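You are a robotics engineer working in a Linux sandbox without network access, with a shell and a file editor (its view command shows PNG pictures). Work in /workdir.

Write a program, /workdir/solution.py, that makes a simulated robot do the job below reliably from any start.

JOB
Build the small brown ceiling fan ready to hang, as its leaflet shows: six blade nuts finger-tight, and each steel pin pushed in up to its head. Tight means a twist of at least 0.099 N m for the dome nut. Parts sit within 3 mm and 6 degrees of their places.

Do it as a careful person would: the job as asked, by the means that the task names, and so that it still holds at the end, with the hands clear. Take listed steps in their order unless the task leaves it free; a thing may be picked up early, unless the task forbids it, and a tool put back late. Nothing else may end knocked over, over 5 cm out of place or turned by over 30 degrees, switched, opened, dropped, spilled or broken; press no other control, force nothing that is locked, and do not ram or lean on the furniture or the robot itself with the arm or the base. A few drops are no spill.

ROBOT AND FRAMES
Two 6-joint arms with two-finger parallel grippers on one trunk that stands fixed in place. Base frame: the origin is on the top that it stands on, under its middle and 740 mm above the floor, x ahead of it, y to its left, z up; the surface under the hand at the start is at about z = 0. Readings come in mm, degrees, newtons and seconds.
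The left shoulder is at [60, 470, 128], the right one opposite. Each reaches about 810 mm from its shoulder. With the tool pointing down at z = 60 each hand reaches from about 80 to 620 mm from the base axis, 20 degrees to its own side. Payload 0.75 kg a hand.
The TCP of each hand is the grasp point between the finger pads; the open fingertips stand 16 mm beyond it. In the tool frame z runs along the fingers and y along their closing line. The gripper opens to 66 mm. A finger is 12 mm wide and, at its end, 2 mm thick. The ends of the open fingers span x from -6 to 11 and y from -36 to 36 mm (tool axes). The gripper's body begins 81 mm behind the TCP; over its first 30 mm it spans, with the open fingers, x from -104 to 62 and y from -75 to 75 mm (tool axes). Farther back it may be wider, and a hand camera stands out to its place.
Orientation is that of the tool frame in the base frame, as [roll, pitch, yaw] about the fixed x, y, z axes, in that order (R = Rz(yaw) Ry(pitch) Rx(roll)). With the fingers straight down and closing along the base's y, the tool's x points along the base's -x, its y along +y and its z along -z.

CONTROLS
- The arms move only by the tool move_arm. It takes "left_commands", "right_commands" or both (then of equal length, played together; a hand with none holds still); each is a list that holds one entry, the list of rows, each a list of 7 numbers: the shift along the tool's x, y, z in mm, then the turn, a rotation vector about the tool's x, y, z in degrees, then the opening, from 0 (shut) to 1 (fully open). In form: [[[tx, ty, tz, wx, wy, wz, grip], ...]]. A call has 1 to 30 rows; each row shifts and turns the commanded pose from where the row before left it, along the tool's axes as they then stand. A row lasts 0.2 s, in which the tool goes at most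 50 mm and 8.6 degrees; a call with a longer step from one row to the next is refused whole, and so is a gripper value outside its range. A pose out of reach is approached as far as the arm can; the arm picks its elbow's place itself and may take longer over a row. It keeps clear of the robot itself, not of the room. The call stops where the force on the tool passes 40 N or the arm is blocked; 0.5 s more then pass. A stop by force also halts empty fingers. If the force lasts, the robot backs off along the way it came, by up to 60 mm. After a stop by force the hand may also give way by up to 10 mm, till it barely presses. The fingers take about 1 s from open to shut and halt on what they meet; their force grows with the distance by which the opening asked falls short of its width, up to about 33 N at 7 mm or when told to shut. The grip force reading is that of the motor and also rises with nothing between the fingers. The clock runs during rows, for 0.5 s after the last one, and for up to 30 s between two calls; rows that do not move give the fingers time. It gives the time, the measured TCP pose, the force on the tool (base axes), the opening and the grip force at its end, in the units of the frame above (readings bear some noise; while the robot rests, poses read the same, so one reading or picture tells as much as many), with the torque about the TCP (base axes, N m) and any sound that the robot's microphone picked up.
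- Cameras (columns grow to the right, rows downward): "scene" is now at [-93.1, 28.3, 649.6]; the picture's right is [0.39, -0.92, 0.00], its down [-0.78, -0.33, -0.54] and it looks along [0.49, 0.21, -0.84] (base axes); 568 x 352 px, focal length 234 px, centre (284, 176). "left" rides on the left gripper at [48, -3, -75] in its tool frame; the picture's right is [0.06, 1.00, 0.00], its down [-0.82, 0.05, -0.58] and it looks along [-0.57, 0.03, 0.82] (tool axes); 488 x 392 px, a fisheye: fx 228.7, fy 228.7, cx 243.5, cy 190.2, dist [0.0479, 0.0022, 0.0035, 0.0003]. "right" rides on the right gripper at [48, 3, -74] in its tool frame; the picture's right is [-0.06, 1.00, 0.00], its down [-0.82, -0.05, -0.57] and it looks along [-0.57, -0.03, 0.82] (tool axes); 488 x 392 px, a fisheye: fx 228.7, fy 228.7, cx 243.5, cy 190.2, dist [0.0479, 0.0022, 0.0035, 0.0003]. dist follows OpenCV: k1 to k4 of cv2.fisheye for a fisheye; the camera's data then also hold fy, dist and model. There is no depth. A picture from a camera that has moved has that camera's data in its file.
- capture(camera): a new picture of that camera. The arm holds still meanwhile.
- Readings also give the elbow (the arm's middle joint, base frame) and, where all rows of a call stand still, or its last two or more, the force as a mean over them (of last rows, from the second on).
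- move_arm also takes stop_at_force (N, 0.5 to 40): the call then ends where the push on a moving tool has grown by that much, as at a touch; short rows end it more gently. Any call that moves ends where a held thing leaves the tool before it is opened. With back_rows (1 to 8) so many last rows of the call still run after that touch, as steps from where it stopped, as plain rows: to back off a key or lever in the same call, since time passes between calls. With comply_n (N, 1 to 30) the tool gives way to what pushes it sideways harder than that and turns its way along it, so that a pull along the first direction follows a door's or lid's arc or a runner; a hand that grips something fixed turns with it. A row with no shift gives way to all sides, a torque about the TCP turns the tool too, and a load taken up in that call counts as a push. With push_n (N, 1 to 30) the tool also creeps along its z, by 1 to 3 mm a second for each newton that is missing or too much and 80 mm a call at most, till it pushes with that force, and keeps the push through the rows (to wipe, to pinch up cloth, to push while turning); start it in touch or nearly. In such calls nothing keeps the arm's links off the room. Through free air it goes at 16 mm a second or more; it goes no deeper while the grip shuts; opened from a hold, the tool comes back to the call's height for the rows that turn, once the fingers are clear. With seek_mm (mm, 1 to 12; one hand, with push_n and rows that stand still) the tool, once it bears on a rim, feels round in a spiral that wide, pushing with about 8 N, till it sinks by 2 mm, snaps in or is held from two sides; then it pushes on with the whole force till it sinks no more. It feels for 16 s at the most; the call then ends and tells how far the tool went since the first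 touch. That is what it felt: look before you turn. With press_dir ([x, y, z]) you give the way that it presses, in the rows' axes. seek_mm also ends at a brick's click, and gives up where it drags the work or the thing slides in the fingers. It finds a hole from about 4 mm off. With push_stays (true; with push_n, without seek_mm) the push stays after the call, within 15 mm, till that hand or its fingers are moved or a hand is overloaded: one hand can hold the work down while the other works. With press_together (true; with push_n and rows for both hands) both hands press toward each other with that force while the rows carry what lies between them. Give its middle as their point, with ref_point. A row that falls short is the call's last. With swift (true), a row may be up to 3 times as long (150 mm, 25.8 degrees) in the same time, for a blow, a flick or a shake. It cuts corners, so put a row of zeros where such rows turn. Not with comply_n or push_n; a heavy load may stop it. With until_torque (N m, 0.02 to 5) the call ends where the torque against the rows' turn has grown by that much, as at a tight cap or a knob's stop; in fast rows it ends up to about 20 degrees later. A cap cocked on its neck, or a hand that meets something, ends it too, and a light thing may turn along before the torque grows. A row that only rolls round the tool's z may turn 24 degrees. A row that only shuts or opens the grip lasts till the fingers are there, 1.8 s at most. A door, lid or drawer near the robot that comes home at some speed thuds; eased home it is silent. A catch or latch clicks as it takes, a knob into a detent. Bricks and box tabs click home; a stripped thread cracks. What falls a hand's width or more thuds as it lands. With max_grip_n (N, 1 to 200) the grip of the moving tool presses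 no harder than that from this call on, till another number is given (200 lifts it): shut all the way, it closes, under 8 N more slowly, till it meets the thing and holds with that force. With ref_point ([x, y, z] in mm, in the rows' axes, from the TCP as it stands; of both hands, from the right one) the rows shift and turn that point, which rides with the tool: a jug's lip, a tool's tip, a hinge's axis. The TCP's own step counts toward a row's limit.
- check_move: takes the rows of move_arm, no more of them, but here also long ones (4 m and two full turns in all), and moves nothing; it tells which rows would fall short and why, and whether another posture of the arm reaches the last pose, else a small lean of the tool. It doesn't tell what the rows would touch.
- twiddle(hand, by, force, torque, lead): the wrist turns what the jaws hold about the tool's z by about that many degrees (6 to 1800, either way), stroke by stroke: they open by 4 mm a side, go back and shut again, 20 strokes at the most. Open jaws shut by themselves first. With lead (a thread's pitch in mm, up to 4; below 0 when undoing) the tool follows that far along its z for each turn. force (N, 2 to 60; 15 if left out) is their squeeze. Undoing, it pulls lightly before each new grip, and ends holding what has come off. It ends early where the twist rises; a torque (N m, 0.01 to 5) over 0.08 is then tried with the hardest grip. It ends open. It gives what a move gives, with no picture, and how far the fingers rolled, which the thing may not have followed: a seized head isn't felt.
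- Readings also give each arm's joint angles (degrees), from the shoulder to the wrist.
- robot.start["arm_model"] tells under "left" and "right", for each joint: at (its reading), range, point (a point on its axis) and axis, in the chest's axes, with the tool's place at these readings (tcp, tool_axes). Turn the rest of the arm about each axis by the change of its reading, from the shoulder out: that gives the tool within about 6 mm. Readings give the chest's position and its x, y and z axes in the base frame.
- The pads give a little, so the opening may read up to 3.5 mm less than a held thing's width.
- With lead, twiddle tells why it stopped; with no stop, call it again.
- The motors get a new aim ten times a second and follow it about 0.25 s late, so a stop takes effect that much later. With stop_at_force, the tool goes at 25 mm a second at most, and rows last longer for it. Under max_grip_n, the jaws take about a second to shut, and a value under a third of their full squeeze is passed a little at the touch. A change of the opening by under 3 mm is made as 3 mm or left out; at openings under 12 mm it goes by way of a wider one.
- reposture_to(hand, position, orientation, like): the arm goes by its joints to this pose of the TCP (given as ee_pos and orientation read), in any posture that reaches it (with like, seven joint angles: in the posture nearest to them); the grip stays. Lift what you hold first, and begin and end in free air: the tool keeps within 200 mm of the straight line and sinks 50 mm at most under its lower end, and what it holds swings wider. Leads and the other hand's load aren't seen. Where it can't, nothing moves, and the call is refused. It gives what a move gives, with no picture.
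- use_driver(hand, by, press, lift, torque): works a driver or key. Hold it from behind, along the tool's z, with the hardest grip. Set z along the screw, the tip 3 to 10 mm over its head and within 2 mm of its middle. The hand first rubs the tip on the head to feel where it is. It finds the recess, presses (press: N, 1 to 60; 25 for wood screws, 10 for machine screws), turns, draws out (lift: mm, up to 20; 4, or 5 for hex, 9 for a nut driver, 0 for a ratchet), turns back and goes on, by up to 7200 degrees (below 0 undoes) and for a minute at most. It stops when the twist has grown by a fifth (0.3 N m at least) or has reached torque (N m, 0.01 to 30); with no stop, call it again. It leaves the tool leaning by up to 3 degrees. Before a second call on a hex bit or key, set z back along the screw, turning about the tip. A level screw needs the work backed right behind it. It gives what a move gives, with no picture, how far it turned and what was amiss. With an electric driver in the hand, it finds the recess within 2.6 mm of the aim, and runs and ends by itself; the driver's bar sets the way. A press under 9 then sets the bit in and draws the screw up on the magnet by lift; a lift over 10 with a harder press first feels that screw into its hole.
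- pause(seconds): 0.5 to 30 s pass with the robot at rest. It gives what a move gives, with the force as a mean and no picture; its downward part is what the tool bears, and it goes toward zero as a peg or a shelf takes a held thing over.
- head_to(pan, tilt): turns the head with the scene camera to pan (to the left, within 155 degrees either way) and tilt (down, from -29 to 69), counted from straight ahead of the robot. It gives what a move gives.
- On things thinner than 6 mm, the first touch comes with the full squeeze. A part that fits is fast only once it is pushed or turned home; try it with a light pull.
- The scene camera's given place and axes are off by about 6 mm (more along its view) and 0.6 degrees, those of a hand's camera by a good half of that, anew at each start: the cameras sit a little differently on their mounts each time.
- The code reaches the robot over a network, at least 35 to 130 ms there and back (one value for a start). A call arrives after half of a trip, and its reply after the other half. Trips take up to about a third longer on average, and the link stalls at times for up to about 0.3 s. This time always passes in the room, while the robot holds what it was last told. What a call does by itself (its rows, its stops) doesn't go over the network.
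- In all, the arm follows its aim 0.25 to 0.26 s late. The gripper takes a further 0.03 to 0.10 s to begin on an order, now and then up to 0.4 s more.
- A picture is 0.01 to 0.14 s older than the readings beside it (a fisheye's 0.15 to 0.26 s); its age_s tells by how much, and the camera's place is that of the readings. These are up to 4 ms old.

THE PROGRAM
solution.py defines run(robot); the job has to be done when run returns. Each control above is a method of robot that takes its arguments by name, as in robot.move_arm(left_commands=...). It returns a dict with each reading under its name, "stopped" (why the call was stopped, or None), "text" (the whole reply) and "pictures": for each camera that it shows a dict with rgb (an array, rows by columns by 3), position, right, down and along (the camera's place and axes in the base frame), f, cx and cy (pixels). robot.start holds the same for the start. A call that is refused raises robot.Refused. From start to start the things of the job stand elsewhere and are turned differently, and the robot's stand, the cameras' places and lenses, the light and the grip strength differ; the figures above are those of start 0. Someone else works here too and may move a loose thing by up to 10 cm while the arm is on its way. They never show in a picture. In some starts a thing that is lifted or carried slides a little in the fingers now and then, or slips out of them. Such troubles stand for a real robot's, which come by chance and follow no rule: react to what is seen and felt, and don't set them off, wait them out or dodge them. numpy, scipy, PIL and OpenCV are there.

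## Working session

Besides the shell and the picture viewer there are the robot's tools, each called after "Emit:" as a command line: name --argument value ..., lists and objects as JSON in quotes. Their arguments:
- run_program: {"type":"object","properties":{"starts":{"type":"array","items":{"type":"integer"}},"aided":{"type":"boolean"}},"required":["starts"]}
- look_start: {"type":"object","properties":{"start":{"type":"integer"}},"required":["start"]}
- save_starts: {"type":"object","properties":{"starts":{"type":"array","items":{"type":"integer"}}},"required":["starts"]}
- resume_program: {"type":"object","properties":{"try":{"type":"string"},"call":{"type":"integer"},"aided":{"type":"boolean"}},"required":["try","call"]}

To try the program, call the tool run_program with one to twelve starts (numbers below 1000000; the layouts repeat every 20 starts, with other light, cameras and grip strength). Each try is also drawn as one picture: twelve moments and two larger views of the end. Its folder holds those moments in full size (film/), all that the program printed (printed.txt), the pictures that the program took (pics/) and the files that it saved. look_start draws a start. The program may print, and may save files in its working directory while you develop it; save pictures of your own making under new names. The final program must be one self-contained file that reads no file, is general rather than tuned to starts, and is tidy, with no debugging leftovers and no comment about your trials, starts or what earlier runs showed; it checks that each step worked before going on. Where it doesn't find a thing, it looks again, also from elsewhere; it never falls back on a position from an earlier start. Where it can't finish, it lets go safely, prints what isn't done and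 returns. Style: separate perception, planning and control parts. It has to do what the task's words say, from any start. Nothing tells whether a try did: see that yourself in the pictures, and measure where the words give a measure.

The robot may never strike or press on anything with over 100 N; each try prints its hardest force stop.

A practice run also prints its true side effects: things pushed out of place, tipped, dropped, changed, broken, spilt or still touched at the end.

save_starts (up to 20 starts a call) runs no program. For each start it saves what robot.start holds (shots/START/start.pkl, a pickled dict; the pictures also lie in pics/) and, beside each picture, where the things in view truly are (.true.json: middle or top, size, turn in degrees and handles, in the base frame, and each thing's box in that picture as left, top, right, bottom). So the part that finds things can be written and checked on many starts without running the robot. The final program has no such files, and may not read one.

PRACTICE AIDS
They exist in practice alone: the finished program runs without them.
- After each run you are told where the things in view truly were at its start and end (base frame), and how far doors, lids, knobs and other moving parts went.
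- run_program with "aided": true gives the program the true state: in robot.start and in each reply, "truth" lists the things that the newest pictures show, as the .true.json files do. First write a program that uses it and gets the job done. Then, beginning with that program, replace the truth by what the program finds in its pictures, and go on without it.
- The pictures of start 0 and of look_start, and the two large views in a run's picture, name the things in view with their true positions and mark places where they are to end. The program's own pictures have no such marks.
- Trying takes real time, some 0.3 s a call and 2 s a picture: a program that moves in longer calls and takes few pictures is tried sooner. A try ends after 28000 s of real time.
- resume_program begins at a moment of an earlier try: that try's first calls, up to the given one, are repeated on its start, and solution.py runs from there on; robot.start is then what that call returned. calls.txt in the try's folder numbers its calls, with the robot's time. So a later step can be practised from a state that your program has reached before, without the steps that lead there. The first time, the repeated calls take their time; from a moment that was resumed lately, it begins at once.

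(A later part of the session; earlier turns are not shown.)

Emit:
run_program --starts '[0,1,2,4,5,6,9,10,11,12]' --aided true

```text
start 0: the program ran to its end; ended at 84 s after 47 calls; force stops 0; side effects: none; picture: runs/023_start0/film.png
truly, at the start (base frame, mm): short fan blade middle [310.0, -4.0, 8.0], turned -1.0 degrees; short fan blade middle [344.0, -115.0, 8.0], turned 2.0 degrees; short fan blade middle [482.0, -231.0, 8.0], turned -1.0 degrees; down rod middle [385.0, 490.0, 105.0], turned -90.0 degrees; steel pin middle [440.0, 410.0, 15.0], turned -177.0 degrees; bell canopy middle [220.0, 323.0, 33.0], turned -90.0 degrees; trim ring middle [355.0, 342.0, 6.0], turned -76.0 degrees; cup canopy middle [261.0, 456.0, 27.0], turned -79.0 degrees; shackle middle [380.0, 401.0, 31.0], turned -59.0 degrees; steel pin middle [480.0, 410.0, 15.0], turned -3.0 degrees; rubber reel middle [430.0, 335.0, 23.0], turned 0.0 degrees; steel pin middle [520.0, 410.0, 15.0], turned -177.0 degrees; dome nut middle [393.0, 209.0, 8.0], turned -83.0 degrees; dome nut middle [468.0, 296.0, 8.0], turned -92.0 degrees; dome nut middle [497.0, 230.0, 8.0], turned -88.0 degrees; dome nut middle [474.0, 196.0, 8.0], turned -126.0 degrees
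truly, at the end (base frame, mm): short fan blade middle [310.0, -4.0, 8.0], turned -1.0 degrees; short fan blade middle [344.0, -115.0, 8.0], turned 2.0 degrees; short fan blade middle [482.0, -231.0, 8.0], turned -1.0 degrees; down rod middle [385.0, 490.0, 105.0], turned -90.0 degrees; steel pin middle [440.0, 410.0, 15.0], turned -177.0 degrees; bell canopy middle [220.0, 323.0, 33.0], turned -90.0 degrees; trim ring middle [355.0, 342.0, 6.0], turned -76.0 degrees; cup canopy middle [261.0, 456.0, 27.0], turned -79.0 degrees; shackle middle [380.0, 401.0, 31.0], turned -59.0 degrees; steel pin middle [480.0, 410.0, 15.0], turned -3.0 degrees; rubber reel middle [430.0, 335.0, 23.0], turned 0.0 degrees; steel pin middle [520.0, 410.0, 15.0], turned -177.0 degrees; dome nut middle [393.0, 209.0, 8.0], turned -83.0 degrees; dome nut middle [468.0, 296.0, 8.0], turned -92.0 degrees; dome nut middle [497.0, 230.0, 8.0], turned -88.0 degrees; dome nut middle [474.0, 196.0, 8.0], turned -126.0 degrees

start 1: the program ran to its end; ended at 64 s after 40 calls; force stops 0; side effects: none; picture: runs/023_start1/film.png
truly, at the start (base frame, mm): short fan blade middle [360.0, -13.0, 8.0], turned 1.0 degrees; short fan blade middle [338.0, -114.0, 8.0], turned 1.0 degrees; short fan blade middle [296.0, -265.0, 8.0], turned 18.0 degrees; down rod middle [385.0, 490.0, 105.0], turned -90.0 degrees; steel pin middle [440.0, 410.0, 15.0], turned -177.0 degrees; bell canopy middle [238.0, 309.0, 33.0], turned -82.0 degrees; trim ring middle [333.0, 309.0, 6.0], turned -95.0 degrees; cup canopy middle [255.0, 439.0, 27.0], turned -62.0 degrees; shackle middle [395.0, 433.0, 31.0], turned -86.0 degrees; steel pin middle [480.0, 410.0, 15.0], turned -3.0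 degrees; rubber reel middle [430.0, 335.0, 23.0], turned 0.0 degrees; steel pin middle [520.0, 410.0, 15.0], turned -177.0 degrees; dome nut middle [460.0, 275.0, 8.0], turned -62.0 degrees; dome nut middle [435.0, 166.0, 8.0], turned -117.0 degrees; dome nut middle [477.0, 240.0, 8.0], turned -77.0 degrees; dome nut middle [405.0, 93.0, 8.0], turned -53.0 degrees
truly, at the end (base frame, mm): short fan blade middle [360.0, -13.0, 8.0], turned 1.0 degrees; short fan blade middle [338.0, -114.0, 8.0], turned 1.0 degrees; short fan blade middle [296.0, -265.0, 8.0], turned 18.0 degrees; down rod middle [385.0, 490.0, 105.0], turned -90.0 degrees; steel pin middle [440.0, 410.0, 15.0], turned -177.0 degrees; bell canopy middle [238.0, 309.0, 33.0], turned -82.0 degrees; trim ring middle [333.0, 309.0, 6.0], turned -95.0 degrees; cup canopy middle [255.0, 439.0, 27.0], turned -62.0 degrees; shackle middle [395.0, 433.0, 31.0], turned -86.0 degrees; steel pin middle [480.0, 410.0, 15.0], turned -3.0 degrees; rubber reel middle [430.0, 335.0, 23.0], turned 0.0 degrees; dome nut middle [460.0, 275.0, 8.0], turned -62.0 degrees; dome nut middle [417.0, 200.0, 8.0], turned -54.0 degrees; dome nut middle [435.0, 166.0, 8.0], turned -117.0 degrees; dome nut middle [477.0, 240.0, 8.0], turned -77.0 degrees; dome nut middle [405.0, 93.0, 8.0], turned -53.0 degrees

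start 2: the program ran to its end; ended at 71 s after 43 calls; force stops 0; side effects: none; picture: runs/023_start2/film.png
truly, at the start (base frame, mm): short fan blade middle [315.0, -2.0, 8.0], turned 4.0 degrees; short fan blade middle [362.0, -120.0, 8.0], turned 2.0 degrees; short fan blade middle [323.0, -239.0, 8.0], turned 2.0 degrees; down rod middle [385.0, 490.0, 105.0], turned -90.0 degrees; steel pin middle [440.0, 410.0, 15.0], turned -177.0 degrees; bell canopy middle [165.0, 229.0, 33.0], turned -103.0 degrees; trim ring middle [318.0, 296.0, 6.0], turned -63.0 degrees; cup canopy middle [231.0, 444.0, 27.0], turned -58.0 degrees; shackle middle [392.0, 382.0, 31.0], turned -94.0 degrees; steel pin middle [480.0, 410.0, 15.0], turned -3.0 degrees; rubber reel middle [430.0, 335.0, 23.0], turned 0.0 degrees; steel pin middle [520.0, 410.0, 15.0], turned -177.0 degrees; dome nut middle [389.0, 240.0, 8.0], turned -114.0 degrees; dome nut middle [479.0, 292.0, 8.0], turned -71.0 degrees; dome nut middle [490.0, 226.0, 8.0], turned -114.0 degrees; dome nut middle [460.0, 149.0, 8.0], turned -99.0 degrees
truly, at the end (base frame, mm): short fan blade middle [315.0, -2.0, 8.0], turned 4.0 degrees; short fan blade middle [362.0, -120.0, 8.0], turned 2.0 degrees; short fan blade middle [323.0, -239.0, 8.0], turned 2.0 degrees; down rod middle [385.0, 490.0, 105.0], turned -90.0 degrees; steel pin middle [440.0, 410.0, 15.0], turned -177.0 degrees; bell canopy middle [165.0, 229.0, 33.0], turned -103.0 degrees; trim ring middle [318.0, 296.0, 6.0], turned -63.0 degrees; cup canopy middle [231.0, 444.0, 27.0], turned -58.0 degrees; shackle middle [392.0, 382.0, 31.0], turned -94.0 degrees; steel pin middle [480.0, 410.0, 15.0], turned -3.0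 degrees; rubber reel middle [430.0, 335.0, 23.0], turned 0.0 degrees; steel pin middle [520.0, 410.0, 15.0], turned -177.0 degrees; dome nut middle [389.0, 240.0, 8.0], turned -114.0 degrees; dome nut middle [479.0, 292.0, 8.0], turned -71.0 degrees; dome nut middle [490.0, 226.0, 8.0], turned -114.0 degrees; dome nut middle [436.0, 219.0, 8.0], turned -107.0 degrees

start 4: the program ran to its end; ended at 136 s after 60 calls; force stops 0; side effects: none; picture: runs/023_start4/film.png
truly, at the start (base frame, mm): short fan blade middle [370.0, -5.0, 8.0], turned 0.0 degrees; short fan blade middle [380.0, -105.0, 8.0], turned -2.0 degrees; short fan blade middle [297.0, -243.0, 8.0], turned 7.0 degrees; down rod middle [385.0, 490.0, 105.0], turned -90.0 degrees; steel pin middle [440.0, 410.0, 15.0], turned -177.0 degrees; bell canopy middle [152.0, 213.0, 33.0], turned -69.0 degrees; trim ring middle [380.0, 264.0, 6.0], turned -88.0 degrees; cup canopy middle [229.0, 367.0, 27.0], turned -123.0 degrees; shackle middle [360.0, 401.0, 31.0], turned -91.0 degrees; steel pin middle [480.0, 410.0, 15.0], turned -3.0 degrees; rubber reel middle [430.0, 335.0, 23.0], turned 0.0 degrees; steel pin middle [520.0, 410.0, 15.0], turned -177.0 degrees; dome nut middle [500.0, 329.0, 8.0], turned -73.0 degrees; dome nut middle [450.0, 242.0, 8.0], turned -91.0 degrees; dome nut middle [443.0, 201.0, 8.0], turned -92.0 degrees; dome nut middle [408.0, 66.0, 8.0], turned -77.0 degrees
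truly, at the end (base frame, mm): short fan blade middle [370.0, -5.0, 8.0], turned 0.0 degrees; short fan blade middle [380.0, -105.0, 8.0], turned -2.0 degrees; short fan blade middle [297.0, -243.0, 8.0], turned 7.0 degrees; down rod middle [385.0, 490.0, 105.0], turned -90.0 degrees; steel pin middle [440.0, 410.0, 15.0], turned -177.0 degrees; bell canopy middle [152.0, 213.0, 33.0], turned -69.0 degrees; trim ring middle [380.0, 264.0, 6.0], turned -88.0 degrees; cup canopy middle [229.0, 367.0, 27.0], turned -123.0 degrees; shackle middle [360.0, 401.0, 31.0], turned -91.0 degrees; steel pin middle [480.0, 410.0, 15.0], turned -3.0 degrees; rubber reel middle [430.0, 335.0, 23.0], turned 0.0 degrees; steel pin middle [520.0, 410.0, 15.0], turned -177.0 degrees; dome nut middle [500.0, 329.0, 8.0], turned -73.0 degrees; dome nut middle [450.0, 242.0, 8.0], turned -91.0 degrees; dome nut middle [443.0, 201.0, 8.0], turned -92.0 degrees; dome nut middle [408.0, 66.0, 8.0], turned -77.0 degrees

start 5: the program ran to its end; ended at 75 s after 44 calls; force stops 0; side effects: none; picture: runs/023_start5/film.png
truly, at the start (base frame, mm): short fan blade middle [371.0, -7.0, 8.0], turned 1.0 degrees; short fan blade middle [363.0, -109.0, 8.0], turned 2.0 degrees; short fan blade middle [465.0, -213.0, 8.0], turned 1.0 degrees; down rod middle [385.0, 490.0, 105.0], turned -90.0 degrees; steel pin middle [440.0, 410.0, 15.0], turned -177.0 degrees; bell canopy middle [282.0, 322.0, 33.0], turned -109.0 degrees; trim ring middle [377.0, 342.0, 6.0], turned -85.0 degrees; cup canopy middle [276.0, 450.0, 27.0], turned -96.0 degrees; shackle middle [375.0, 399.0, 31.0], turned -109.0 degrees; steel pin middle [480.0, 410.0, 15.0], turned -3.0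 degrees; rubber reel middle [430.0, 335.0, 23.0], turned 0.0 degrees; steel pin middle [520.0, 410.0, 15.0], turned -177.0 degrees; dome nut middle [434.0, 234.0, 8.0], turned -60.0 degrees; dome nut middle [459.0, 277.0, 8.0], turned -62.0 degrees; dome nut middle [449.0, 142.0, 8.0], turned -63.0 degrees; dome nut middle [497.0, 252.0, 8.0], turned -62.0 degrees
truly, at the end (base frame, mm): short fan blade middle [371.0, -7.0, 8.0], turned 1.0 degrees; short fan blade middle [363.0, -109.0, 8.0], turned 2.0 degrees; short fan blade middle [465.0, -213.0, 8.0], turned 1.0 degrees; down rod middle [385.0, 490.0, 105.0], turned -90.0 degrees; steel pin middle [440.0, 410.0, 15.0], turned -177.0 degrees; bell canopy middle [282.0, 322.0, 33.0], turned -109.0 degrees; trim ring middle [377.0, 342.0, 6.0], turned -85.0 degrees; cup canopy middle [276.0, 450.0, 27.0], turned -96.0 degrees; shackle middle [375.0, 399.0, 31.0], turned -109.0 degrees; steel pin middle [480.0, 410.0, 15.0], turned -3.0 degrees; rubber reel middle [430.0, 335.0, 23.0], turned 0.0 degrees; steel pin middle [520.0, 410.0, 15.0], turned -177.0 degrees; dome nut middle [434.0, 234.0, 8.0], turned -60.0 degrees; dome nut middle [459.0, 277.0, 8.0], turned -62.0 degrees; dome nut middle [449.0, 142.0, 8.0], turned -63.0 degrees; dome nut middle [497.0, 252.0, 8.0], turned -62.0 degrees

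start 6: the program ran to its end; ended at 77 s after 43 calls; force stops 0; side effects: none; picture: runs/023_start6/film.png
truly, at the start (base frame, mm): short fan blade middle [384.0, -7.0, 8.0], turned 3.0 degrees; short fan blade middle [370.0, -112.0, 8.0], turned 0.0 degrees; short fan blade middle [432.0, -257.0, 8.0], turned 15.0 degrees; down rod middle [385.0, 490.0, 105.0], turned -90.0 degrees; steel pin middle [440.0, 410.0, 15.0], turned -177.0 degrees; bell canopy middle [165.0, 216.0, 33.0], turned -61.0 degrees; trim ring middle [310.0, 246.0, 6.0], turned -80.0 degrees; cup canopy middle [253.0, 351.0, 27.0], turned -75.0 degrees; shackle middle [396.0, 430.0, 31.0], turned -97.0 degrees; steel pin middle [480.0, 410.0, 15.0], turned -3.0 degrees; rubber reel middle [430.0, 335.0, 23.0], turned 0.0 degrees; steel pin middle [520.0, 410.0, 15.0], turned -177.0 degrees; dome nut middle [444.0, 227.0, 8.0], turned -58.0 degrees; dome nut middle [480.0, 250.0, 8.0], turned -107.0 degrees; dome nut middle [430.0, 94.0, 8.0], turned -110.0 degrees; dome nut middle [441.0, 269.0, 8.0], turned -96.0 degrees
truly, at the end (base frame, mm): short fan blade middle [384.0, -7.0, 8.0], turned 3.0 degrees; short fan blade middle [370.0, -112.0, 8.0], turned 0.0 degrees; short fan blade middle [432.0, -257.0, 8.0], turned 15.0 degrees; down rod middle [385.0, 490.0, 105.0], turned -90.0 degrees; steel pin middle [440.0, 410.0, 15.0], turned -177.0 degrees; bell canopy middle [165.0, 216.0, 33.0], turned -61.0 degrees; trim ring middle [310.0, 246.0, 6.0], turned -80.0 degrees; cup canopy middle [253.0, 351.0, 27.0], turned -75.0 degrees; shackle middle [396.0, 430.0, 31.0], turned -97.0 degrees; steel pin middle [480.0, 410.0, 15.0], turned -3.0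 degrees; rubber reel middle [430.0, 335.0, 23.0], turned 0.0 degrees; steel pin middle [520.0, 410.0, 15.0], turned -177.0 degrees; dome nut middle [444.0, 227.0, 8.0], turned -58.0 degrees; dome nut middle [480.0, 250.0, 8.0], turned -107.0 degrees; dome nut middle [430.0, 94.0, 8.0], turned -110.0 degrees; dome nut middle [441.0, 269.0, 8.0], turned -96.0 degrees

start 9: the program ran to its end; ended at 68 s after 41 calls; force stops 0; side effects: none; picture: runs/023_start9/film.png
truly, at the start (base frame, mm): short fan blade middle [274.0, -12.0, 8.0], turned 1.0 degrees; short fan blade middle [370.0, -112.0, 8.0], turned 0.0 degrees; short fan blade middle [313.0, -257.0, 8.0], turned -8.0 degrees; down rod middle [385.0, 490.0, 105.0], turned -90.0 degrees; steel pin middle [440.0, 410.0, 15.0], turned -177.0 degrees; bell canopy middle [287.0, 318.0, 33.0], turned -81.0 degrees; trim ring middle [387.0, 241.0, 6.0], turned -96.0 degrees; cup canopy middle [286.0, 470.0, 27.0], turned -101.0 degrees; shackle middle [455.0, 292.0, 31.0], turned -85.0 degrees; steel pin middle [480.0, 410.0, 15.0], turned -3.0 degrees; rubber reel middle [430.0, 335.0, 23.0], turned 0.0 degrees; steel pin middle [520.0, 410.0, 15.0], turned -177.0 degrees; dome nut middle [530.0, 334.0, 8.0], turned -108.0 degrees; dome nut middle [448.0, 216.0, 8.0], turned -82.0 degrees; dome nut middle [496.0, 209.0, 8.0], turned -86.0 degrees; dome nut middle [450.0, 138.0, 8.0], turned -122.0 degrees
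truly, at the end (base frame, mm): short fan blade middle [274.0, -12.0, 8.0], turned 1.0 degrees; short fan blade middle [370.0, -112.0, 8.0], turned 0.0 degrees; short fan blade middle [313.0, -257.0, 8.0], turned -8.0 degrees; down rod middle [385.0, 490.0, 105.0], turned -90.0 degrees; steel pin middle [440.0, 410.0, 15.0], turned -177.0 degrees; bell canopy middle [287.0, 318.0, 33.0], turned -81.0 degrees; trim ring middle [387.0, 241.0, 6.0], turned -96.0 degrees; cup canopy middle [286.0, 470.0, 27.0], turned -101.0 degrees; shackle middle [455.0, 292.0, 31.0], turned -85.0 degrees; steel pin middle [480.0, 410.0, 15.0], turned -3.0 degrees; rubber reel middle [430.0, 335.0, 23.0], turned 0.0 degrees; steel pin middle [520.0, 410.0, 15.0], turned -177.0 degrees; dome nut middle [530.0, 334.0, 8.0], turned -108.0 degrees; dome nut middle [448.0, 216.0, 8.0], turned -82.0 degrees; dome nut middle [496.0, 209.0, 8.0], turned -86.0 degrees; dome nut middle [450.0, 138.0, 8.0], turned -122.0 degrees

start 10: the program did not end by itself; ended at 65 s after 41 calls; force stops 0; side effects: none; picture: runs/023_start10/film.png
truly, at the start (base frame, mm): short fan blade middle [370.0, -5.0, 8.0], turned 0.0 degrees; short fan blade middle [370.0, -112.0, 8.0], turned 0.0 degrees; short fan blade middle [357.0, -261.0, 8.0], turned 18.0 degrees; down rod middle [385.0, 490.0, 105.0], turned -90.0 degrees; steel pin middle [440.0, 410.0, 15.0], turned -177.0 degrees; bell canopy middle [242.0, 326.0, 33.0], turned -81.0 degrees; trim ring middle [362.0, 336.0, 6.0], turned -70.0 degrees; cup canopy middle [242.0, 469.0, 27.0], turned -97.0 degrees; shackle middle [373.0, 409.0, 31.0], turned -81.0 degrees; steel pin middle [480.0, 410.0, 15.0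], turned -3.0 degrees; rubber reel middle [430.0, 335.0, 23.0], turned 0.0 degrees; steel pin middle [520.0, 410.0, 15.0], turned -177.0 degrees; dome nut middle [377.0, 224.0, 8.0], turned -78.0 degrees; dome nut middle [424.0, 161.0, 8.0], turned -80.0 degrees; dome nut middle [451.0, 234.0, 8.0], turned -91.0 degrees; dome nut middle [503.0, 162.0, 8.0], turned -73.0 degrees
truly, at the end (base frame, mm): short fan blade middle [370.0, -5.0, 8.0], turned 0.0 degrees; short fan blade middle [370.0, -112.0, 8.0], turned 0.0 degrees; short fan blade middle [357.0, -261.0, 8.0], turned 18.0 degrees; down rod middle [385.0, 490.0, 105.0], turned -90.0 degrees; steel pin middle [440.0, 410.0, 15.0], turned -177.0 degrees; bell canopy middle [242.0, 326.0, 33.0], turned -81.0 degrees; trim ring middle [362.0, 336.0, 6.0], turned -70.0 degrees; cup canopy middle [242.0, 469.0, 27.0], turned -97.0 degrees; shackle middle [373.0, 409.0, 31.0], turned -81.0 degrees; steel pin middle [480.0, 410.0, 15.0], turned -3.0 degrees; rubber reel middle [430.0, 335.0, 23.0], turned 0.0 degrees; steel pin middle [520.0, 410.0, 15.0], turned -177.0 degrees; dome nut middle [377.0, 224.0, 8.0], turned -78.0 degrees; dome nut middle [424.0, 161.0, 8.0], turned -80.0 degrees; dome nut middle [451.0, 234.0, 8.0], turned -91.0 degrees; dome nut middle [503.0, 162.0, 8.0], turned -73.0 degrees

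start 11: the program ran to its end; ended at 67 s after 41 calls; force stops 0; side effects: none; picture: runs/023_start11/film.png
truly, at the start (base frame, mm): short fan blade middle [351.0, -5.0, 8.0], turned 4.0 degrees; short fan blade middle [370.0, -112.0, 8.0], turned 0.0 degrees; short fan blade middle [290.0, -264.0, 8.0], turned -20.0 degrees; down rod middle [385.0, 490.0, 105.0], turned -90.0 degrees; steel pin middle [440.0, 410.0, 15.0], turned -177.0 degrees; bell canopy middle [280.0, 323.0, 33.0], turned -88.0 degrees; trim ring middle [289.0, 234.0, 6.0], turned -110.0 degrees; cup canopy middle [273.0, 453.0, 27.0], turned -66.0 degrees; shackle middle [368.0, 424.0, 31.0], turned -114.0 degrees; steel pin middle [480.0, 410.0, 15.0], turned -3.0 degrees; rubber reel middle [430.0, 335.0, 23.0], turned 0.0 degrees; steel pin middle [520.0, 410.0, 15.0], turned -177.0 degrees; dome nut middle [438.0, 202.0, 8.0], turned -117.0 degrees; dome nut middle [500.0, 256.0, 8.0], turned -53.0 degrees; dome nut middle [409.0, 246.0, 8.0], turned -115.0 degrees; dome nut middle [436.0, 158.0, 8.0], turned -75.0 degrees
truly, at the end (base frame, mm): short fan blade middle [351.0, -5.0, 8.0], turned 4.0 degrees; short fan blade middle [370.0, -112.0, 8.0], turned 0.0 degrees; short fan blade middle [290.0, -264.0, 8.0], turned -20.0 degrees; down rod middle [385.0, 490.0, 105.0], turned -90.0 degrees; steel pin middle [440.0, 410.0, 15.0], turned -177.0 degrees; bell canopy middle [280.0, 323.0, 33.0], turned -88.0 degrees; trim ring middle [289.0, 234.0, 6.0], turned -110.0 degrees; cup canopy middle [273.0, 453.0, 27.0], turned -66.0 degrees; shackle middle [368.0, 424.0, 31.0], turned -114.0 degrees; steel pin middle [480.0, 410.0, 15.0], turned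 -3.0 degrees; rubber reel middle [430.0, 335.0, 23.0], turned 0.0 degrees; steel pin middle [520.0, 410.0, 15.0], turned -177.0 degrees; dome nut middle [438.0, 202.0, 8.0], turned -117.0 degrees; dome nut middle [500.0, 256.0, 8.0], turned -53.0 degrees; dome nut middle [409.0, 246.0, 8.0], turned -115.0 degrees; dome nut middle [436.0, 158.0, 8.0], turned -75.0 degrees

start 12: the program ran to its end; ended at 57 s after 38 calls; force stops 0; side effects: none; picture: runs/023_start12/film.png
truly, at the start (base frame, mm): short fan blade middle [392.0, -12.0, 8.0], turned 0.0 degrees; short fan blade middle [377.0, -112.0, 8.0], turned -1.0 degrees; short fan blade middle [331.0, -245.0, 8.0], turned -14.0 degrees; down rod middle [385.0, 490.0, 105.0], turned -90.0 degrees; steel pin middle [440.0, 410.0, 15.0], turned -177.0 degrees; bell canopy middle [232.0, 315.0, 33.0], turned -110.0 degrees; trim ring middle [349.0, 315.0, 6.0], turned -88.0 degrees; cup canopy middle [256.0, 454.0, 27.0], turned -95.0 degrees; shackle middle [379.0, 382.0, 31.0], turned -82.0 degrees; steel pin middle [480.0, 410.0, 15.0], turned -3.0 degrees; rubber reel middle [430.0, 335.0, 23.0], turned 0.0 degrees; steel pin middle [520.0, 410.0, 15.0], turned -177.0 degrees; dome nut middle [427.0, 195.0, 8.0], turned -67.0 degrees; dome nut middle [420.0, 149.0, 8.0], turned -114.0 degrees; dome nut middle [459.0, 94.0, 8.0], turned -125.0 degrees; dome nut middle [385.0, 245.0, 8.0], turned -57.0 degrees
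truly, at the end (base frame, mm): short fan blade middle [392.0, -12.0, 8.0], turned 0.0 degrees; short fan blade middle [377.0, -112.0, 8.0], turned -1.0 degrees; short fan blade middle [331.0, -245.0, 8.0], turned -14.0 degrees; down rod middle [385.0, 490.0, 105.0], turned -90.0 degrees; steel pin middle [440.0, 410.0, 15.0], turned -177.0 degrees; bell canopy middle [232.0, 315.0, 33.0], turned -110.0 degrees; trim ring middle [349.0, 315.0, 6.0], turned -88.0 degrees; cup canopy middle [256.0, 454.0, 27.0], turned -95.0 degrees; shackle middle [379.0, 382.0, 31.0], turned -82.0 degrees; steel pin middle [480.0, 410.0, 15.0], turned -3.0 degrees; rubber reel middle [430.0, 335.0, 23.0], turned 0.0 degrees; dome nut middle [427.0, 195.0, 8.0], turned -67.0 degrees; dome nut middle [420.0, 149.0, 8.0], turned -114.0 degrees; dome nut middle [459.0, 94.0, 8.0], turned -125.0 degrees; dome nut middle [385.0, 245.0, 8.0], turned -57.0 degrees; dome nut middle [484.0, 218.0, 8.0], turned -128.0 degrees
```

```bash
cd /workdir && ls && wc -l src/*.py dev/*.py && cat tools/build.sh && cat src/a_geometry.py src/b_parts.py
```

```text
dev
pics
runs
shots
solution.py
src
start0
tools
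view
   232 src/a_geometry.py
   166 src/b_parts.py
   337 src/c_vision.py
   192 src/d_chain.py
   180 src/e_scene.py
   161 src/f_planning.py
   197 src/g_grasps.py
   181 src/h_control.py
   154 src/i_survey.py
   236 src/j_handling.py
   218 src/k_job.py
    26 dev/ba.py
    41 dev/ba1.py
    41 dev/ba1b.py
    45 dev/ba2.py
     6 dev/colors.py
    10 dev/d2.py
    26 dev/dbg.py
   104 dev/dims.py
    38 dev/fing.py
   137 dev/harness.py
    33 dev/kfit.py
    26 dev/kin.py
    41 dev/lib0.py
  2254 dev/sol.py
    18 dev/t_cal.py
    11 dev/t_fing.py
    14 dev/t_lag.py
    12 dev/t_plan.py
     7 dev/t_plan2.py
     5 dev/t_scene.py
    19 dev/why.py
    32 dev/x1.py
    63 dev/x2.py
     8 dev/x3.py
    22 dev/x_nut.py
     8 dev/x_survey.py
  5301 total
#!/bin/bash
# build.sh [extra files]: concatenates src/*.py (+extras) into solution.py ; also dev/sol.py without extras
cd /workdir; cat src/*.py > dev/sol.py; cat src/*.py "$@" > solution.py
import itertools

import cv2
import numpy as np
from scipy.spatial import ConvexHull
from scipy.spatial.distance import cdist
from scipy.spatial.transform import Rotation

# ======================================================================================
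# Geometry: poses are 4 x 4 matrices, lengths are in mm and angles in degrees
# ======================================================================================

EX, EY, EZ = np.eye(3)


def unit(v):
    v = np.asarray(v, float)
    return v / np.maximum(np.linalg.norm(v, axis=-1, keepdims=True), 1e-12)


def rot(vector):
    return Rotation.from_rotvec(np.array(vector, float), degrees=True).as_matrix()


def rotvec(R):
    return Rotation.from_matrix(R).as_rotvec(degrees=True)


def pose(p=(0, 0, 0), R=None):
    T = np.eye(4)
    T[:3, 3] = p
    if R is not None:
        T[:3, :3] = R
    return T


def shift(x=0.0, y=0.0, z=0.0):
    return pose((x, y, z))


def turn(x=0.0, y=0.0, z=0.0):
    return pose(R=rot((x, y, z)))


def inv(T):
    return pose(-T[:3, :3].T @ T[:3, 3], T[:3, :3].T)


def apply(T, points):
    return np.asarray(points, float) @ T[:3, :3].T + T[:3, 3]


def moved(T, vector):
    """T shifted along the outer frame's axes."""
    return pose(vector) @ T


def nudged(T, step):
    """T shifted and turned along its own axes by a six-vector."""
    return T @ pose(step[:3], rot(step[3:]))


def difference(A, B):
    """The six-vector that nudges A to B."""
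    D = inv(A) @ B
    return np.r_[D[:3, 3], rotvec(D[:3, :3])]


def distance(A, B):
    return float(np.linalg.norm(A[:3, 3] - B[:3, 3]))


def angle_between(a, b):
    return float(np.degrees(np.arccos(np.clip(unit(a) @ unit(b), -1, 1))))


def heading(v):
    return float(np.degrees(np.arctan2(v[1], v[0])))


def wrap(angle, period=360.0):
    return (angle + period / 2) % period - period / 2


def swing(a, b):
    """The smallest rotation that takes direction a to direction b."""
    return rot(unit(np.cross(a, b)) * angle_between(a, b))


def blend(A, B, s):
    R = A[:3, :3] @ rot(s * rotvec(A[:3, :3].T @ B[:3, :3]))
    return pose((1 - s) * A[:3, 3] + s * B[:3, 3], R)


def carried(T):
    """The matrix that rewrites a six-vector from the axes of T into the outer ones."""
    R = T[:3, :3]
    return np.block([[R, np.radians(np.cross(T[:3, 3], R.T).T)], [0 * R, R]])


def spread(sigmas, frame=None, thing=None):
    """Covariance of the pose of a thing that may shift and turn along the axes of a frame."""
    A = np.eye(6) if frame is None else carried(inv(thing) @ frame)
    return A @ np.diag(np.square(sigmas)) @ A.T


def tilt_of(T):
    return angle_between(T[:3, 2], EZ)


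def ramp(x, low, high):
    return np.clip((x - low) / (high - low), 0, 1)


def pointing(yaw=0.0, lean=0.0):
    """Tool attitude: fingers down, then leaning forward along the heading yaw."""
    return rot(yaw * EZ) @ rot(-lean * EY) @ np.diag([-1.0, 1.0, -1.0])


class Mesh:
    """A shape as triangles (to hide things) and edges (to be sought in pictures).

    An edge is a row of: two ends, the normals of its two faces, its kind and its paint.
    """

    SMOOTH, CREASE, MARK = 0, 1, 2

    def __init__(self, triangles=None, edges=None):
        self.triangles = np.zeros((0, 3, 3)) if triangles is None else triangles
        self.edges = np.zeros((0, 14)) if edges is None else edges

    def __add__(self, other):
        return Mesh(np.vstack([self.triangles, other.triangles]), np.vstack([self.edges, other.edges]))

    def at(self, T):
        e = self.edges
        R = T[:3, :3]
        edges = np.c_[apply(T, e[:, :3]), apply(T, e[:, 3:6]), e[:, 6:9] @ R.T, e[:, 9:12] @ R.T, e[:, 12:]]
        return Mesh(apply(T, self.triangles), edges)

    def plain(self):
        """The same shape, only hiding things."""
        return Mesh(self.triangles)

    def keep(self, test):
        """The same shape with only those edges whose middles pass the test."""
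        return Mesh(self.triangles, self.edges[test((self.edges[:, :3] + self.edges[:, 3:6]) / 2)])

    @staticmethod
    def solid(points, faces, paint):
        triangles = points[faces]
        normals = unit(np.cross(triangles[:, 1] - triangles[:, 0], triangles[:, 2] - triangles[:, 0]))
        sides = {}
        for k, face in enumerate(faces):
            for i in range(3):
                sides.setdefault(tuple(sorted((face[i], face[i - 1]))), []).append(k)
        index = np.array([[*ends, *pair] for ends, pair in sides.items() if len(pair) == 2])
        a, b, m, n = points[index[:, 0]], points[index[:, 1]], normals[index[:, 2]], normals[index[:, 3]]
        bend = (m * n).sum(1)
        edges = np.c_[a, b, m, n, bend < 0.8, np.full(len(a), paint)]
        return Mesh(triangles, edges[(bend < 0.9999) & (np.linalg.norm(a - b, axis=1) > 0.05)])


def lathe(profile, paint, sides=32):
    """A turned shape; its (radius, height) profile runs outward, up and inward again."""
    r, z = np.array(profile, float).T
    a = np.arange(sides) * 2 * np.pi / sides
    r = np.maximum(r, 0.01)[:, None] * (1 + (np.pi / sides) ** 2 / 3 * (sides > 8))
    points = np.stack([r * np.cos(a), r * np.sin(a), z[:, None] + 0 * a], -1).reshape(-1, 3)
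    faces = []
    for i in range(len(z) - 1):
        upper = 0 if i == len(z) - 2 and tuple(profile[0]) == tuple(profile[-1]) else i + 1
        for j in range(sides):
            k = (j + 1) % sides
            faces += [(i * sides + j, i * sides + k, upper * sides + k),
                      (i * sides + j, upper * sides + k, upper * sides + j)]
    return Mesh.solid(points, np.array(faces), paint)


def hull(points, paint):
    points = np.array(points, float)
    found = ConvexHull(points)
    faces = found.simplices.copy()
    t = points[faces]
    inward = (np.cross(t[:, 1] - t[:, 0], t[:, 2] - t[:, 0]) * found.equations[:, :3]).sum(1) < 0
    faces[inward] = faces[inward, ::-1]
    return Mesh.solid(points, faces, paint)


def box(xs, ys, zs, paint):
    return hull([(x, y, z) for x in xs for y in ys for z in zs], paint)


def mark(points, normals, paint):
    """The border of a hole or a stripe on a surface; it runs anticlockwise round its paint."""
    a = np.array(points, float)
    n = np.broadcast_to(np.array(normals, float), a.shape)
    b = np.roll(a, -1, 0)
    return Mesh(edges=np.c_[a, b, n, unit(np.cross(b - a, n)), np.tile([Mesh.MARK, paint], (len(a), 1))])


def hole(radius, paint, barrel=None):
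    """A round hole facing +z: in a plane, or across a barrel of that radius whose axis is y."""
    a = np.arange(20) * np.pi / 10
    x, y = radius * np.cos(a), radius * np.sin(a)
    if barrel is None:
        return mark(np.c_[x, y, 0 * a], EZ, paint)
    z = np.sqrt(barrel ** 2 - x ** 2)
    return mark(np.c_[x, y, z], np.c_[x, 0 * a, z] / barrel, paint)


def thinned(points, spacing):
    """One of the points from each cell of a grid."""
    return points[np.unique(np.round(points / spacing), axis=0, return_index=True)[1]]


class Lump:
    """A convex body: the planes of its faces, and points strewn over them."""

    def __init__(self, points, spacing=7.0):
        found = ConvexHull(points)
        bounds = np.vstack([np.c_[np.eye(3), -points.max(0)], np.c_[-np.eye(3), points.min(0)]])
        self.planes = np.unique(np.vstack([found.equations, bounds]).round(4), axis=0)
        self.corners = points[found.vertices]
        self.middle = (points.min(0) + points.max(0)) / 2
        self.radius = np.linalg.norm(points - self.middle, axis=1).max()
        strewn = []
        for corners in points[found.simplices]:
            n = int(np.linalg.norm(corners - np.roll(corners, 1, 0), axis=1).max() / spacing * 1.5) + 1
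            i, j = np.triu_indices(n + 1)
            strewn.append(np.c_[i, j - i, n - j] @ corners / n)
        self.skin = np.vstack([self.corners, thinned(np.vstack(strewn), spacing)])


# ======================================================================================
# The parts of the kit and the shape of the hand
# ======================================================================================

BROWN, STEEL, BRASS, BLACK, CREAM, SHADE = range(6)

DECK, STUD_TOP, STUD_RADIUS, STUD_SIDE = 72.0, 88.5, 68.48, 22.25
COLLAR, SPINDLE_TOP = 110.0, 138.0
PLATE, ROD_LENGTH, PIN_LENGTH = 6.4, 190.0, 38.0
ROD_HOLES, SHACKLE_HOLES = (15.0, 177.0), (15.0, 50.0)
SPINDLE_BORES, ROD_BORES = [(COLLAR + ROD_HOLES[0], 7.5)], list(zip(ROD_HOLES, (14, 10)))
FINGERTIP, FULL_OPENING = 16.0, 66.0


def drum(*levels, sides=16):
    """Corners of a convex turned lump, from (radius, height) pairs."""
    a = np.arange(sides) * 2 * np.pi / sides
    return np.vstack([np.c_[r * np.cos(a), r * np.sin(a), z + 0 * a] for r, z in levels])


def brick(xs, ys, zs):
    return np.array([(x, y, z) for x in xs for y in ys for z in zs], float)


def mirrored(points):
    return np.array([(x, side * y, z) for x, y, z in points for side in (-1, 1)], float)


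def cross_hole(height, barrel, paint=SHADE):
    return sum((hole(3.2, paint, barrel).at(shift(z=height) @ turn(x=a)) for a in (90, -90)), Mesh())


class Kind:
    """A kind of part: its looks, the convex lumps that it fills and its symmetry about z."""

    def __init__(self, name, paint, mesh, lumps, core, period=0):
        self.name, self.paint, self.mesh, self.period = name, paint, mesh, period
        self.lumps = [Lump(points) for points in lumps]
        self.core = np.array(core, float)
        self.skin = np.vstack([lump.skin for lump in self.lumps])
        self.middle = (self.skin.min(0) + self.skin.max(0)) / 2
        self.radius = np.linalg.norm(self.skin - self.middle, axis=1).max()


def stud_pairs():
    """Seats of the blades in the motor's frame."""
    return [turn(z=a) @ shift(STUD_RADIUS, 0, DECK) for a in (180, 300, 60)]


def make_motor():
    mesh = lathe([(0, 30), (66, 30), (70, 58), (88, 64), (88, DECK), (50, DECK), (50, 86), (30, 95), (12, 98),
                  (12, COLLAR), (0, COLLAR)], BROWN, 48).keep(lambda p: p[:, 2] > 62)
    mesh += lathe([(0, COLLAR), (7.5, COLLAR), (7.5, SPINDLE_TOP - 1.7), (5.8, SPINDLE_TOP), (0, SPINDLE_TOP)],
                  STEEL, 24) + cross_hole(COLLAR + ROD_HOLES[0], 7.5)
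    lumps = [drum((74.3, 0), (74.3, 62), sides=32), drum((88.5, 60), (88.5, DECK), sides=32),
             drum((50, DECK), (50, 86), (30, 95), (12, 98)), drum((12, 98), (12, COLLAR)),
             drum((7.5, COLLAR), (7.5, SPINDLE_TOP))]
    height = STUD_TOP - DECK
    stud = lathe([(0, 0), (3.75, 0), (3.75, height - 1), (2.75, height), (0, height)], STEEL, 12)
    for seat in stud_pairs():
        for y in (-STUD_SIDE, STUD_SIDE):
            mesh += stud.at(seat @ shift(y=y))
            lumps.append(apply(seat @ shift(y=y), drum((3.75, 0), (3.75, height), sides=8)))
    return Kind("motor", BROWN, mesh, lumps, drum((80, DECK), (55, 74), (25, 90), sides=9), 120)


def make_blade():
    plate = brick((-11.8, 14), (-33, 33), (0, PLATE))
    neck = mirrored([(12, 10.5, 0), (12, 10.5, 5), (25.5, 10.5, 16.5), (59, 10.5, 16.5), (104, 10.5, 6.6),
                     (104, 10.5, 0)])
    rim = [(60, 30), (70, 36), (209, 40), (225, 34), (232, 12)]
    vane = mirrored([(x, y, z) for x, y in rim for z in (0, 1)] + [(62, 10, 5.5), (228, 10, 5.5)])
    mesh = hull(plate, BROWN) + hull(neck, BROWN) + hull(vane, BROWN)
    for side in (-1, 1):
        mesh += hole(4.1, SHADE).at(shift(0, side * STUD_SIDE, PLATE))
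        mesh += mark([(x, 6 * side + y, 5.5) for x, y in ((125, -1.35), (212, -1.35), (212, 1.35), (125, 1.35))],
                     EZ, BRASS)
    core = mirrored([(0, 12, 4), (0, 29, 4), (25, 4, 9), (45, 4, 9)] + [(x, 26, 2) for x in range(75, 226, 30)])
    return Kind("blade", BROWN, mesh, [plate, neck, vane], core, 360)


def make_nut():
    dome = [(6.25 * np.cos(a), 8.75 + 6.25 * np.sin(a)) for a in np.linspace(0, np.pi / 2, 7)]
    mesh = lathe([(0, 0), (7.5, 0), (7.5, 8.7), (0, 8.7)], BRASS, 6) + lathe([(0, 8.7)] + dome, BRASS, 16)
    return Kind("nut", BRASS, mesh, [drum((7.5, 0), (7.5, 8.7), (3.5, 15), sides=8)],
                drum((3, 5), (2, 10), sides=3), 60)


def make_rod():
    mesh = lathe([(0, 0), (14, 0), (14, 36), (10, 36), (10, ROD_LENGTH - 1.5), (8.5, ROD_LENGTH), (0, ROD_LENGTH)],
                 BROWN) + cross_hole(ROD_HOLES[0], 14) + cross_hole(ROD_HOLES[1], 10, STEEL)
    return Kind("rod", BROWN, mesh, [drum((14, 0), (14, 36)), drum((10, 36), (10, ROD_LENGTH))],
                [(0, 0, z) for z in range(10, 190, 17)], 180)


def make_pin():
    """The pin's origin is under its head, and z runs to its point."""
    mesh = lathe([(0, -9.5), (5.4, -9.5), (6.25, -8.65), (6.25, 0), (3, 0), (3, 34.7), (0.8, PIN_LENGTH),
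                  (0, PIN_LENGTH)], STEEL, 16)
    lumps = [drum((6.25, -9.5), (6.25, 0), sides=8), drum((3, 0), (3, PIN_LENGTH), sides=6)]
    return Kind("pin", STEEL, mesh, lumps, [(0, 0, z) for z in (-7, -5, -3, 5, 13, 21, 29)])


def make_bell():
    mesh = lathe([(42, 0), (45, 0), (33, 43), (17, 52), (17, 66), (11, 66), (11, 49), (31, 41), (42, 0)], BROWN)
    return Kind("bell canopy", BROWN, mesh, [drum((45, 0), (33, 43), (17, 52)), drum((17, 52), (17, 66))],
                drum((36, 14), (29, 40), (15, 58), sides=6))


def make_ring():
    mesh = lathe([(11, 0), (18, 0), (18, 12), (11, 12), (11, 0)], CREAM).plain()
    face = mark(drum((18.05, 0), sides=32), EZ, CREAM) + mark(drum((11.03, 0), sides=32)[::-1], EZ, CREAM)
    mesh += face.at(shift(z=12)) + face.at(turn(x=180))
    return Kind("trim ring", CREAM, mesh, [drum((18, 0), (18, 12))], drum((14.5, 10), sides=8))


def make_cup():
    mesh = lathe([(11, 0), (17, 0), (17, 12), (44, 38.6), (44, 54), (41, 54), (41, 39), (14.6, 13.6), (11, 13.6),
                  (11, 0)], BROWN)
    return Kind("cup canopy", BROWN, mesh, [drum((17, 0), (17, 12)), drum((17, 12), (44, 38.6), (44, 54))],
                drum((38, 48), (24, 26), sides=8))


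def make_shackle():
    mesh = lathe([(0, 0), (14, 0), (14, 29.5), (0, 29.5)], STEEL) + cross_hole(SHACKLE_HOLES[0], 14)
    for side in (-1, 1):
        mesh += box((-12, 12), (10.5 * side, 14 * side), (29, 61), STEEL)
        mesh += hull(mirrored([(side * x, 14, z) for x, z in ((0, 29), (14, 29), (14, 42), (0, 31))]), STEEL)
        for y in (-14, 10.5):
            mesh += hole(3.2, SHADE).at(shift(0, side * y, SHACKLE_HOLES[1]) @ turn(x=90 * side))
    lumps = [drum((14, 0), (14, 29)), brick((-14, 14), (-14, 14), (29, 42)), brick((-12, 12), (-14, 14), (42, 61))]
    return Kind("shackle", STEEL, mesh, lumps, drum((7, 34), (9, 46), (11, 58), sides=4), 180)


def make_reel():
    half = [(4.3, 9.5), (13, 9.5), (15, 8.2), (15, 6), (11, 2.2)]
    profile = [(r, -z) for r, z in half] + half[::-1] + [(4.3, -9.5)]
    return Kind("reel", BLACK, lathe(profile, BLACK, 24), [drum((15, -9.5), (15, 9.5))],
                drum((8, -4), (8, 4), sides=4))


MOTOR, BLADE, NUT, ROD, PIN = make_motor(), make_blade(), make_nut(), make_rod(), make_pin()
BELL, RING, CUP, SHACKLE, REEL = make_bell(), make_ring(), make_cup(), make_shackle(), make_reel()

KIT = {BLADE: 3, ROD: 1, BELL: 1, CUP: 1, RING: 1, REEL: 1, SHACKLE: 1, PIN: 3, NUT: 6}

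# The ways in which each part may rest: its pose over the table, the turn that repeats it, and the lumps of its holder
RESTS = {kind: [(np.eye(4), kind.period, [])] for kind in (MOTOR, BLADE, BELL, CUP, RING, SHACKLE, NUT)}
RESTS[ROD] = [(shift(z=10), 180, [Lump(brick((-23, 23), (-23, 23), (0, 10))), Lump(drum((7, 10), (7, 38)))])]
RESTS[PIN] = [(shift(z=14.3) @ turn(x=90), 360, [Lump(brick((-22, 22), (-40, 11), (0, 8)))])]
RESTS[REEL] = [(shift(z=23) @ turn(x=90), 180, [Lump(brick((-19, 19), (-16, 16), (0, 13)))]), (shift(z=9.5), 0, [])]

# A finger's sections along the tool's z: z, x from and to, y from and to (beyond half the opening)
FINGER = np.array([(16, -1, 9.8, 0, 2), (0, -6.6, 12.5, 1.4, 9), (-38, -20, 20, 5, 27), (-53, -26, 29, 6.5, 35),
                   (-62, -24, 26, 2, 40), (-79, -20, 20, 0, 42)], float)
FINGER_EDGES = np.array([(9.6, -0.15, 15.8), (-0.8, -0.15, 16), (-26, 6.7, -54.9), (18.3, 6.1, -38.2),
                         (21, 28.9, -45.2)])
HAND_BODY = [brick((-18, 18), (-76, 76), (-103, -79)), brick((18, 62), (-23, 23), (-100, -78)),
             brick((-106, -18), (-23, 23), (-138, -98)), drum((38, -103), (38, -200), sides=10)]


def finger_corners(width, side):
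    return np.array([(x, side * (y + width / 2), z) for z, x0, x1, y0, y1 in FINGER
                     for x, y in ((x0, y0), (x1, y0), (x1, y1), (x0, y1))]).reshape(-1, 4, 3)
```

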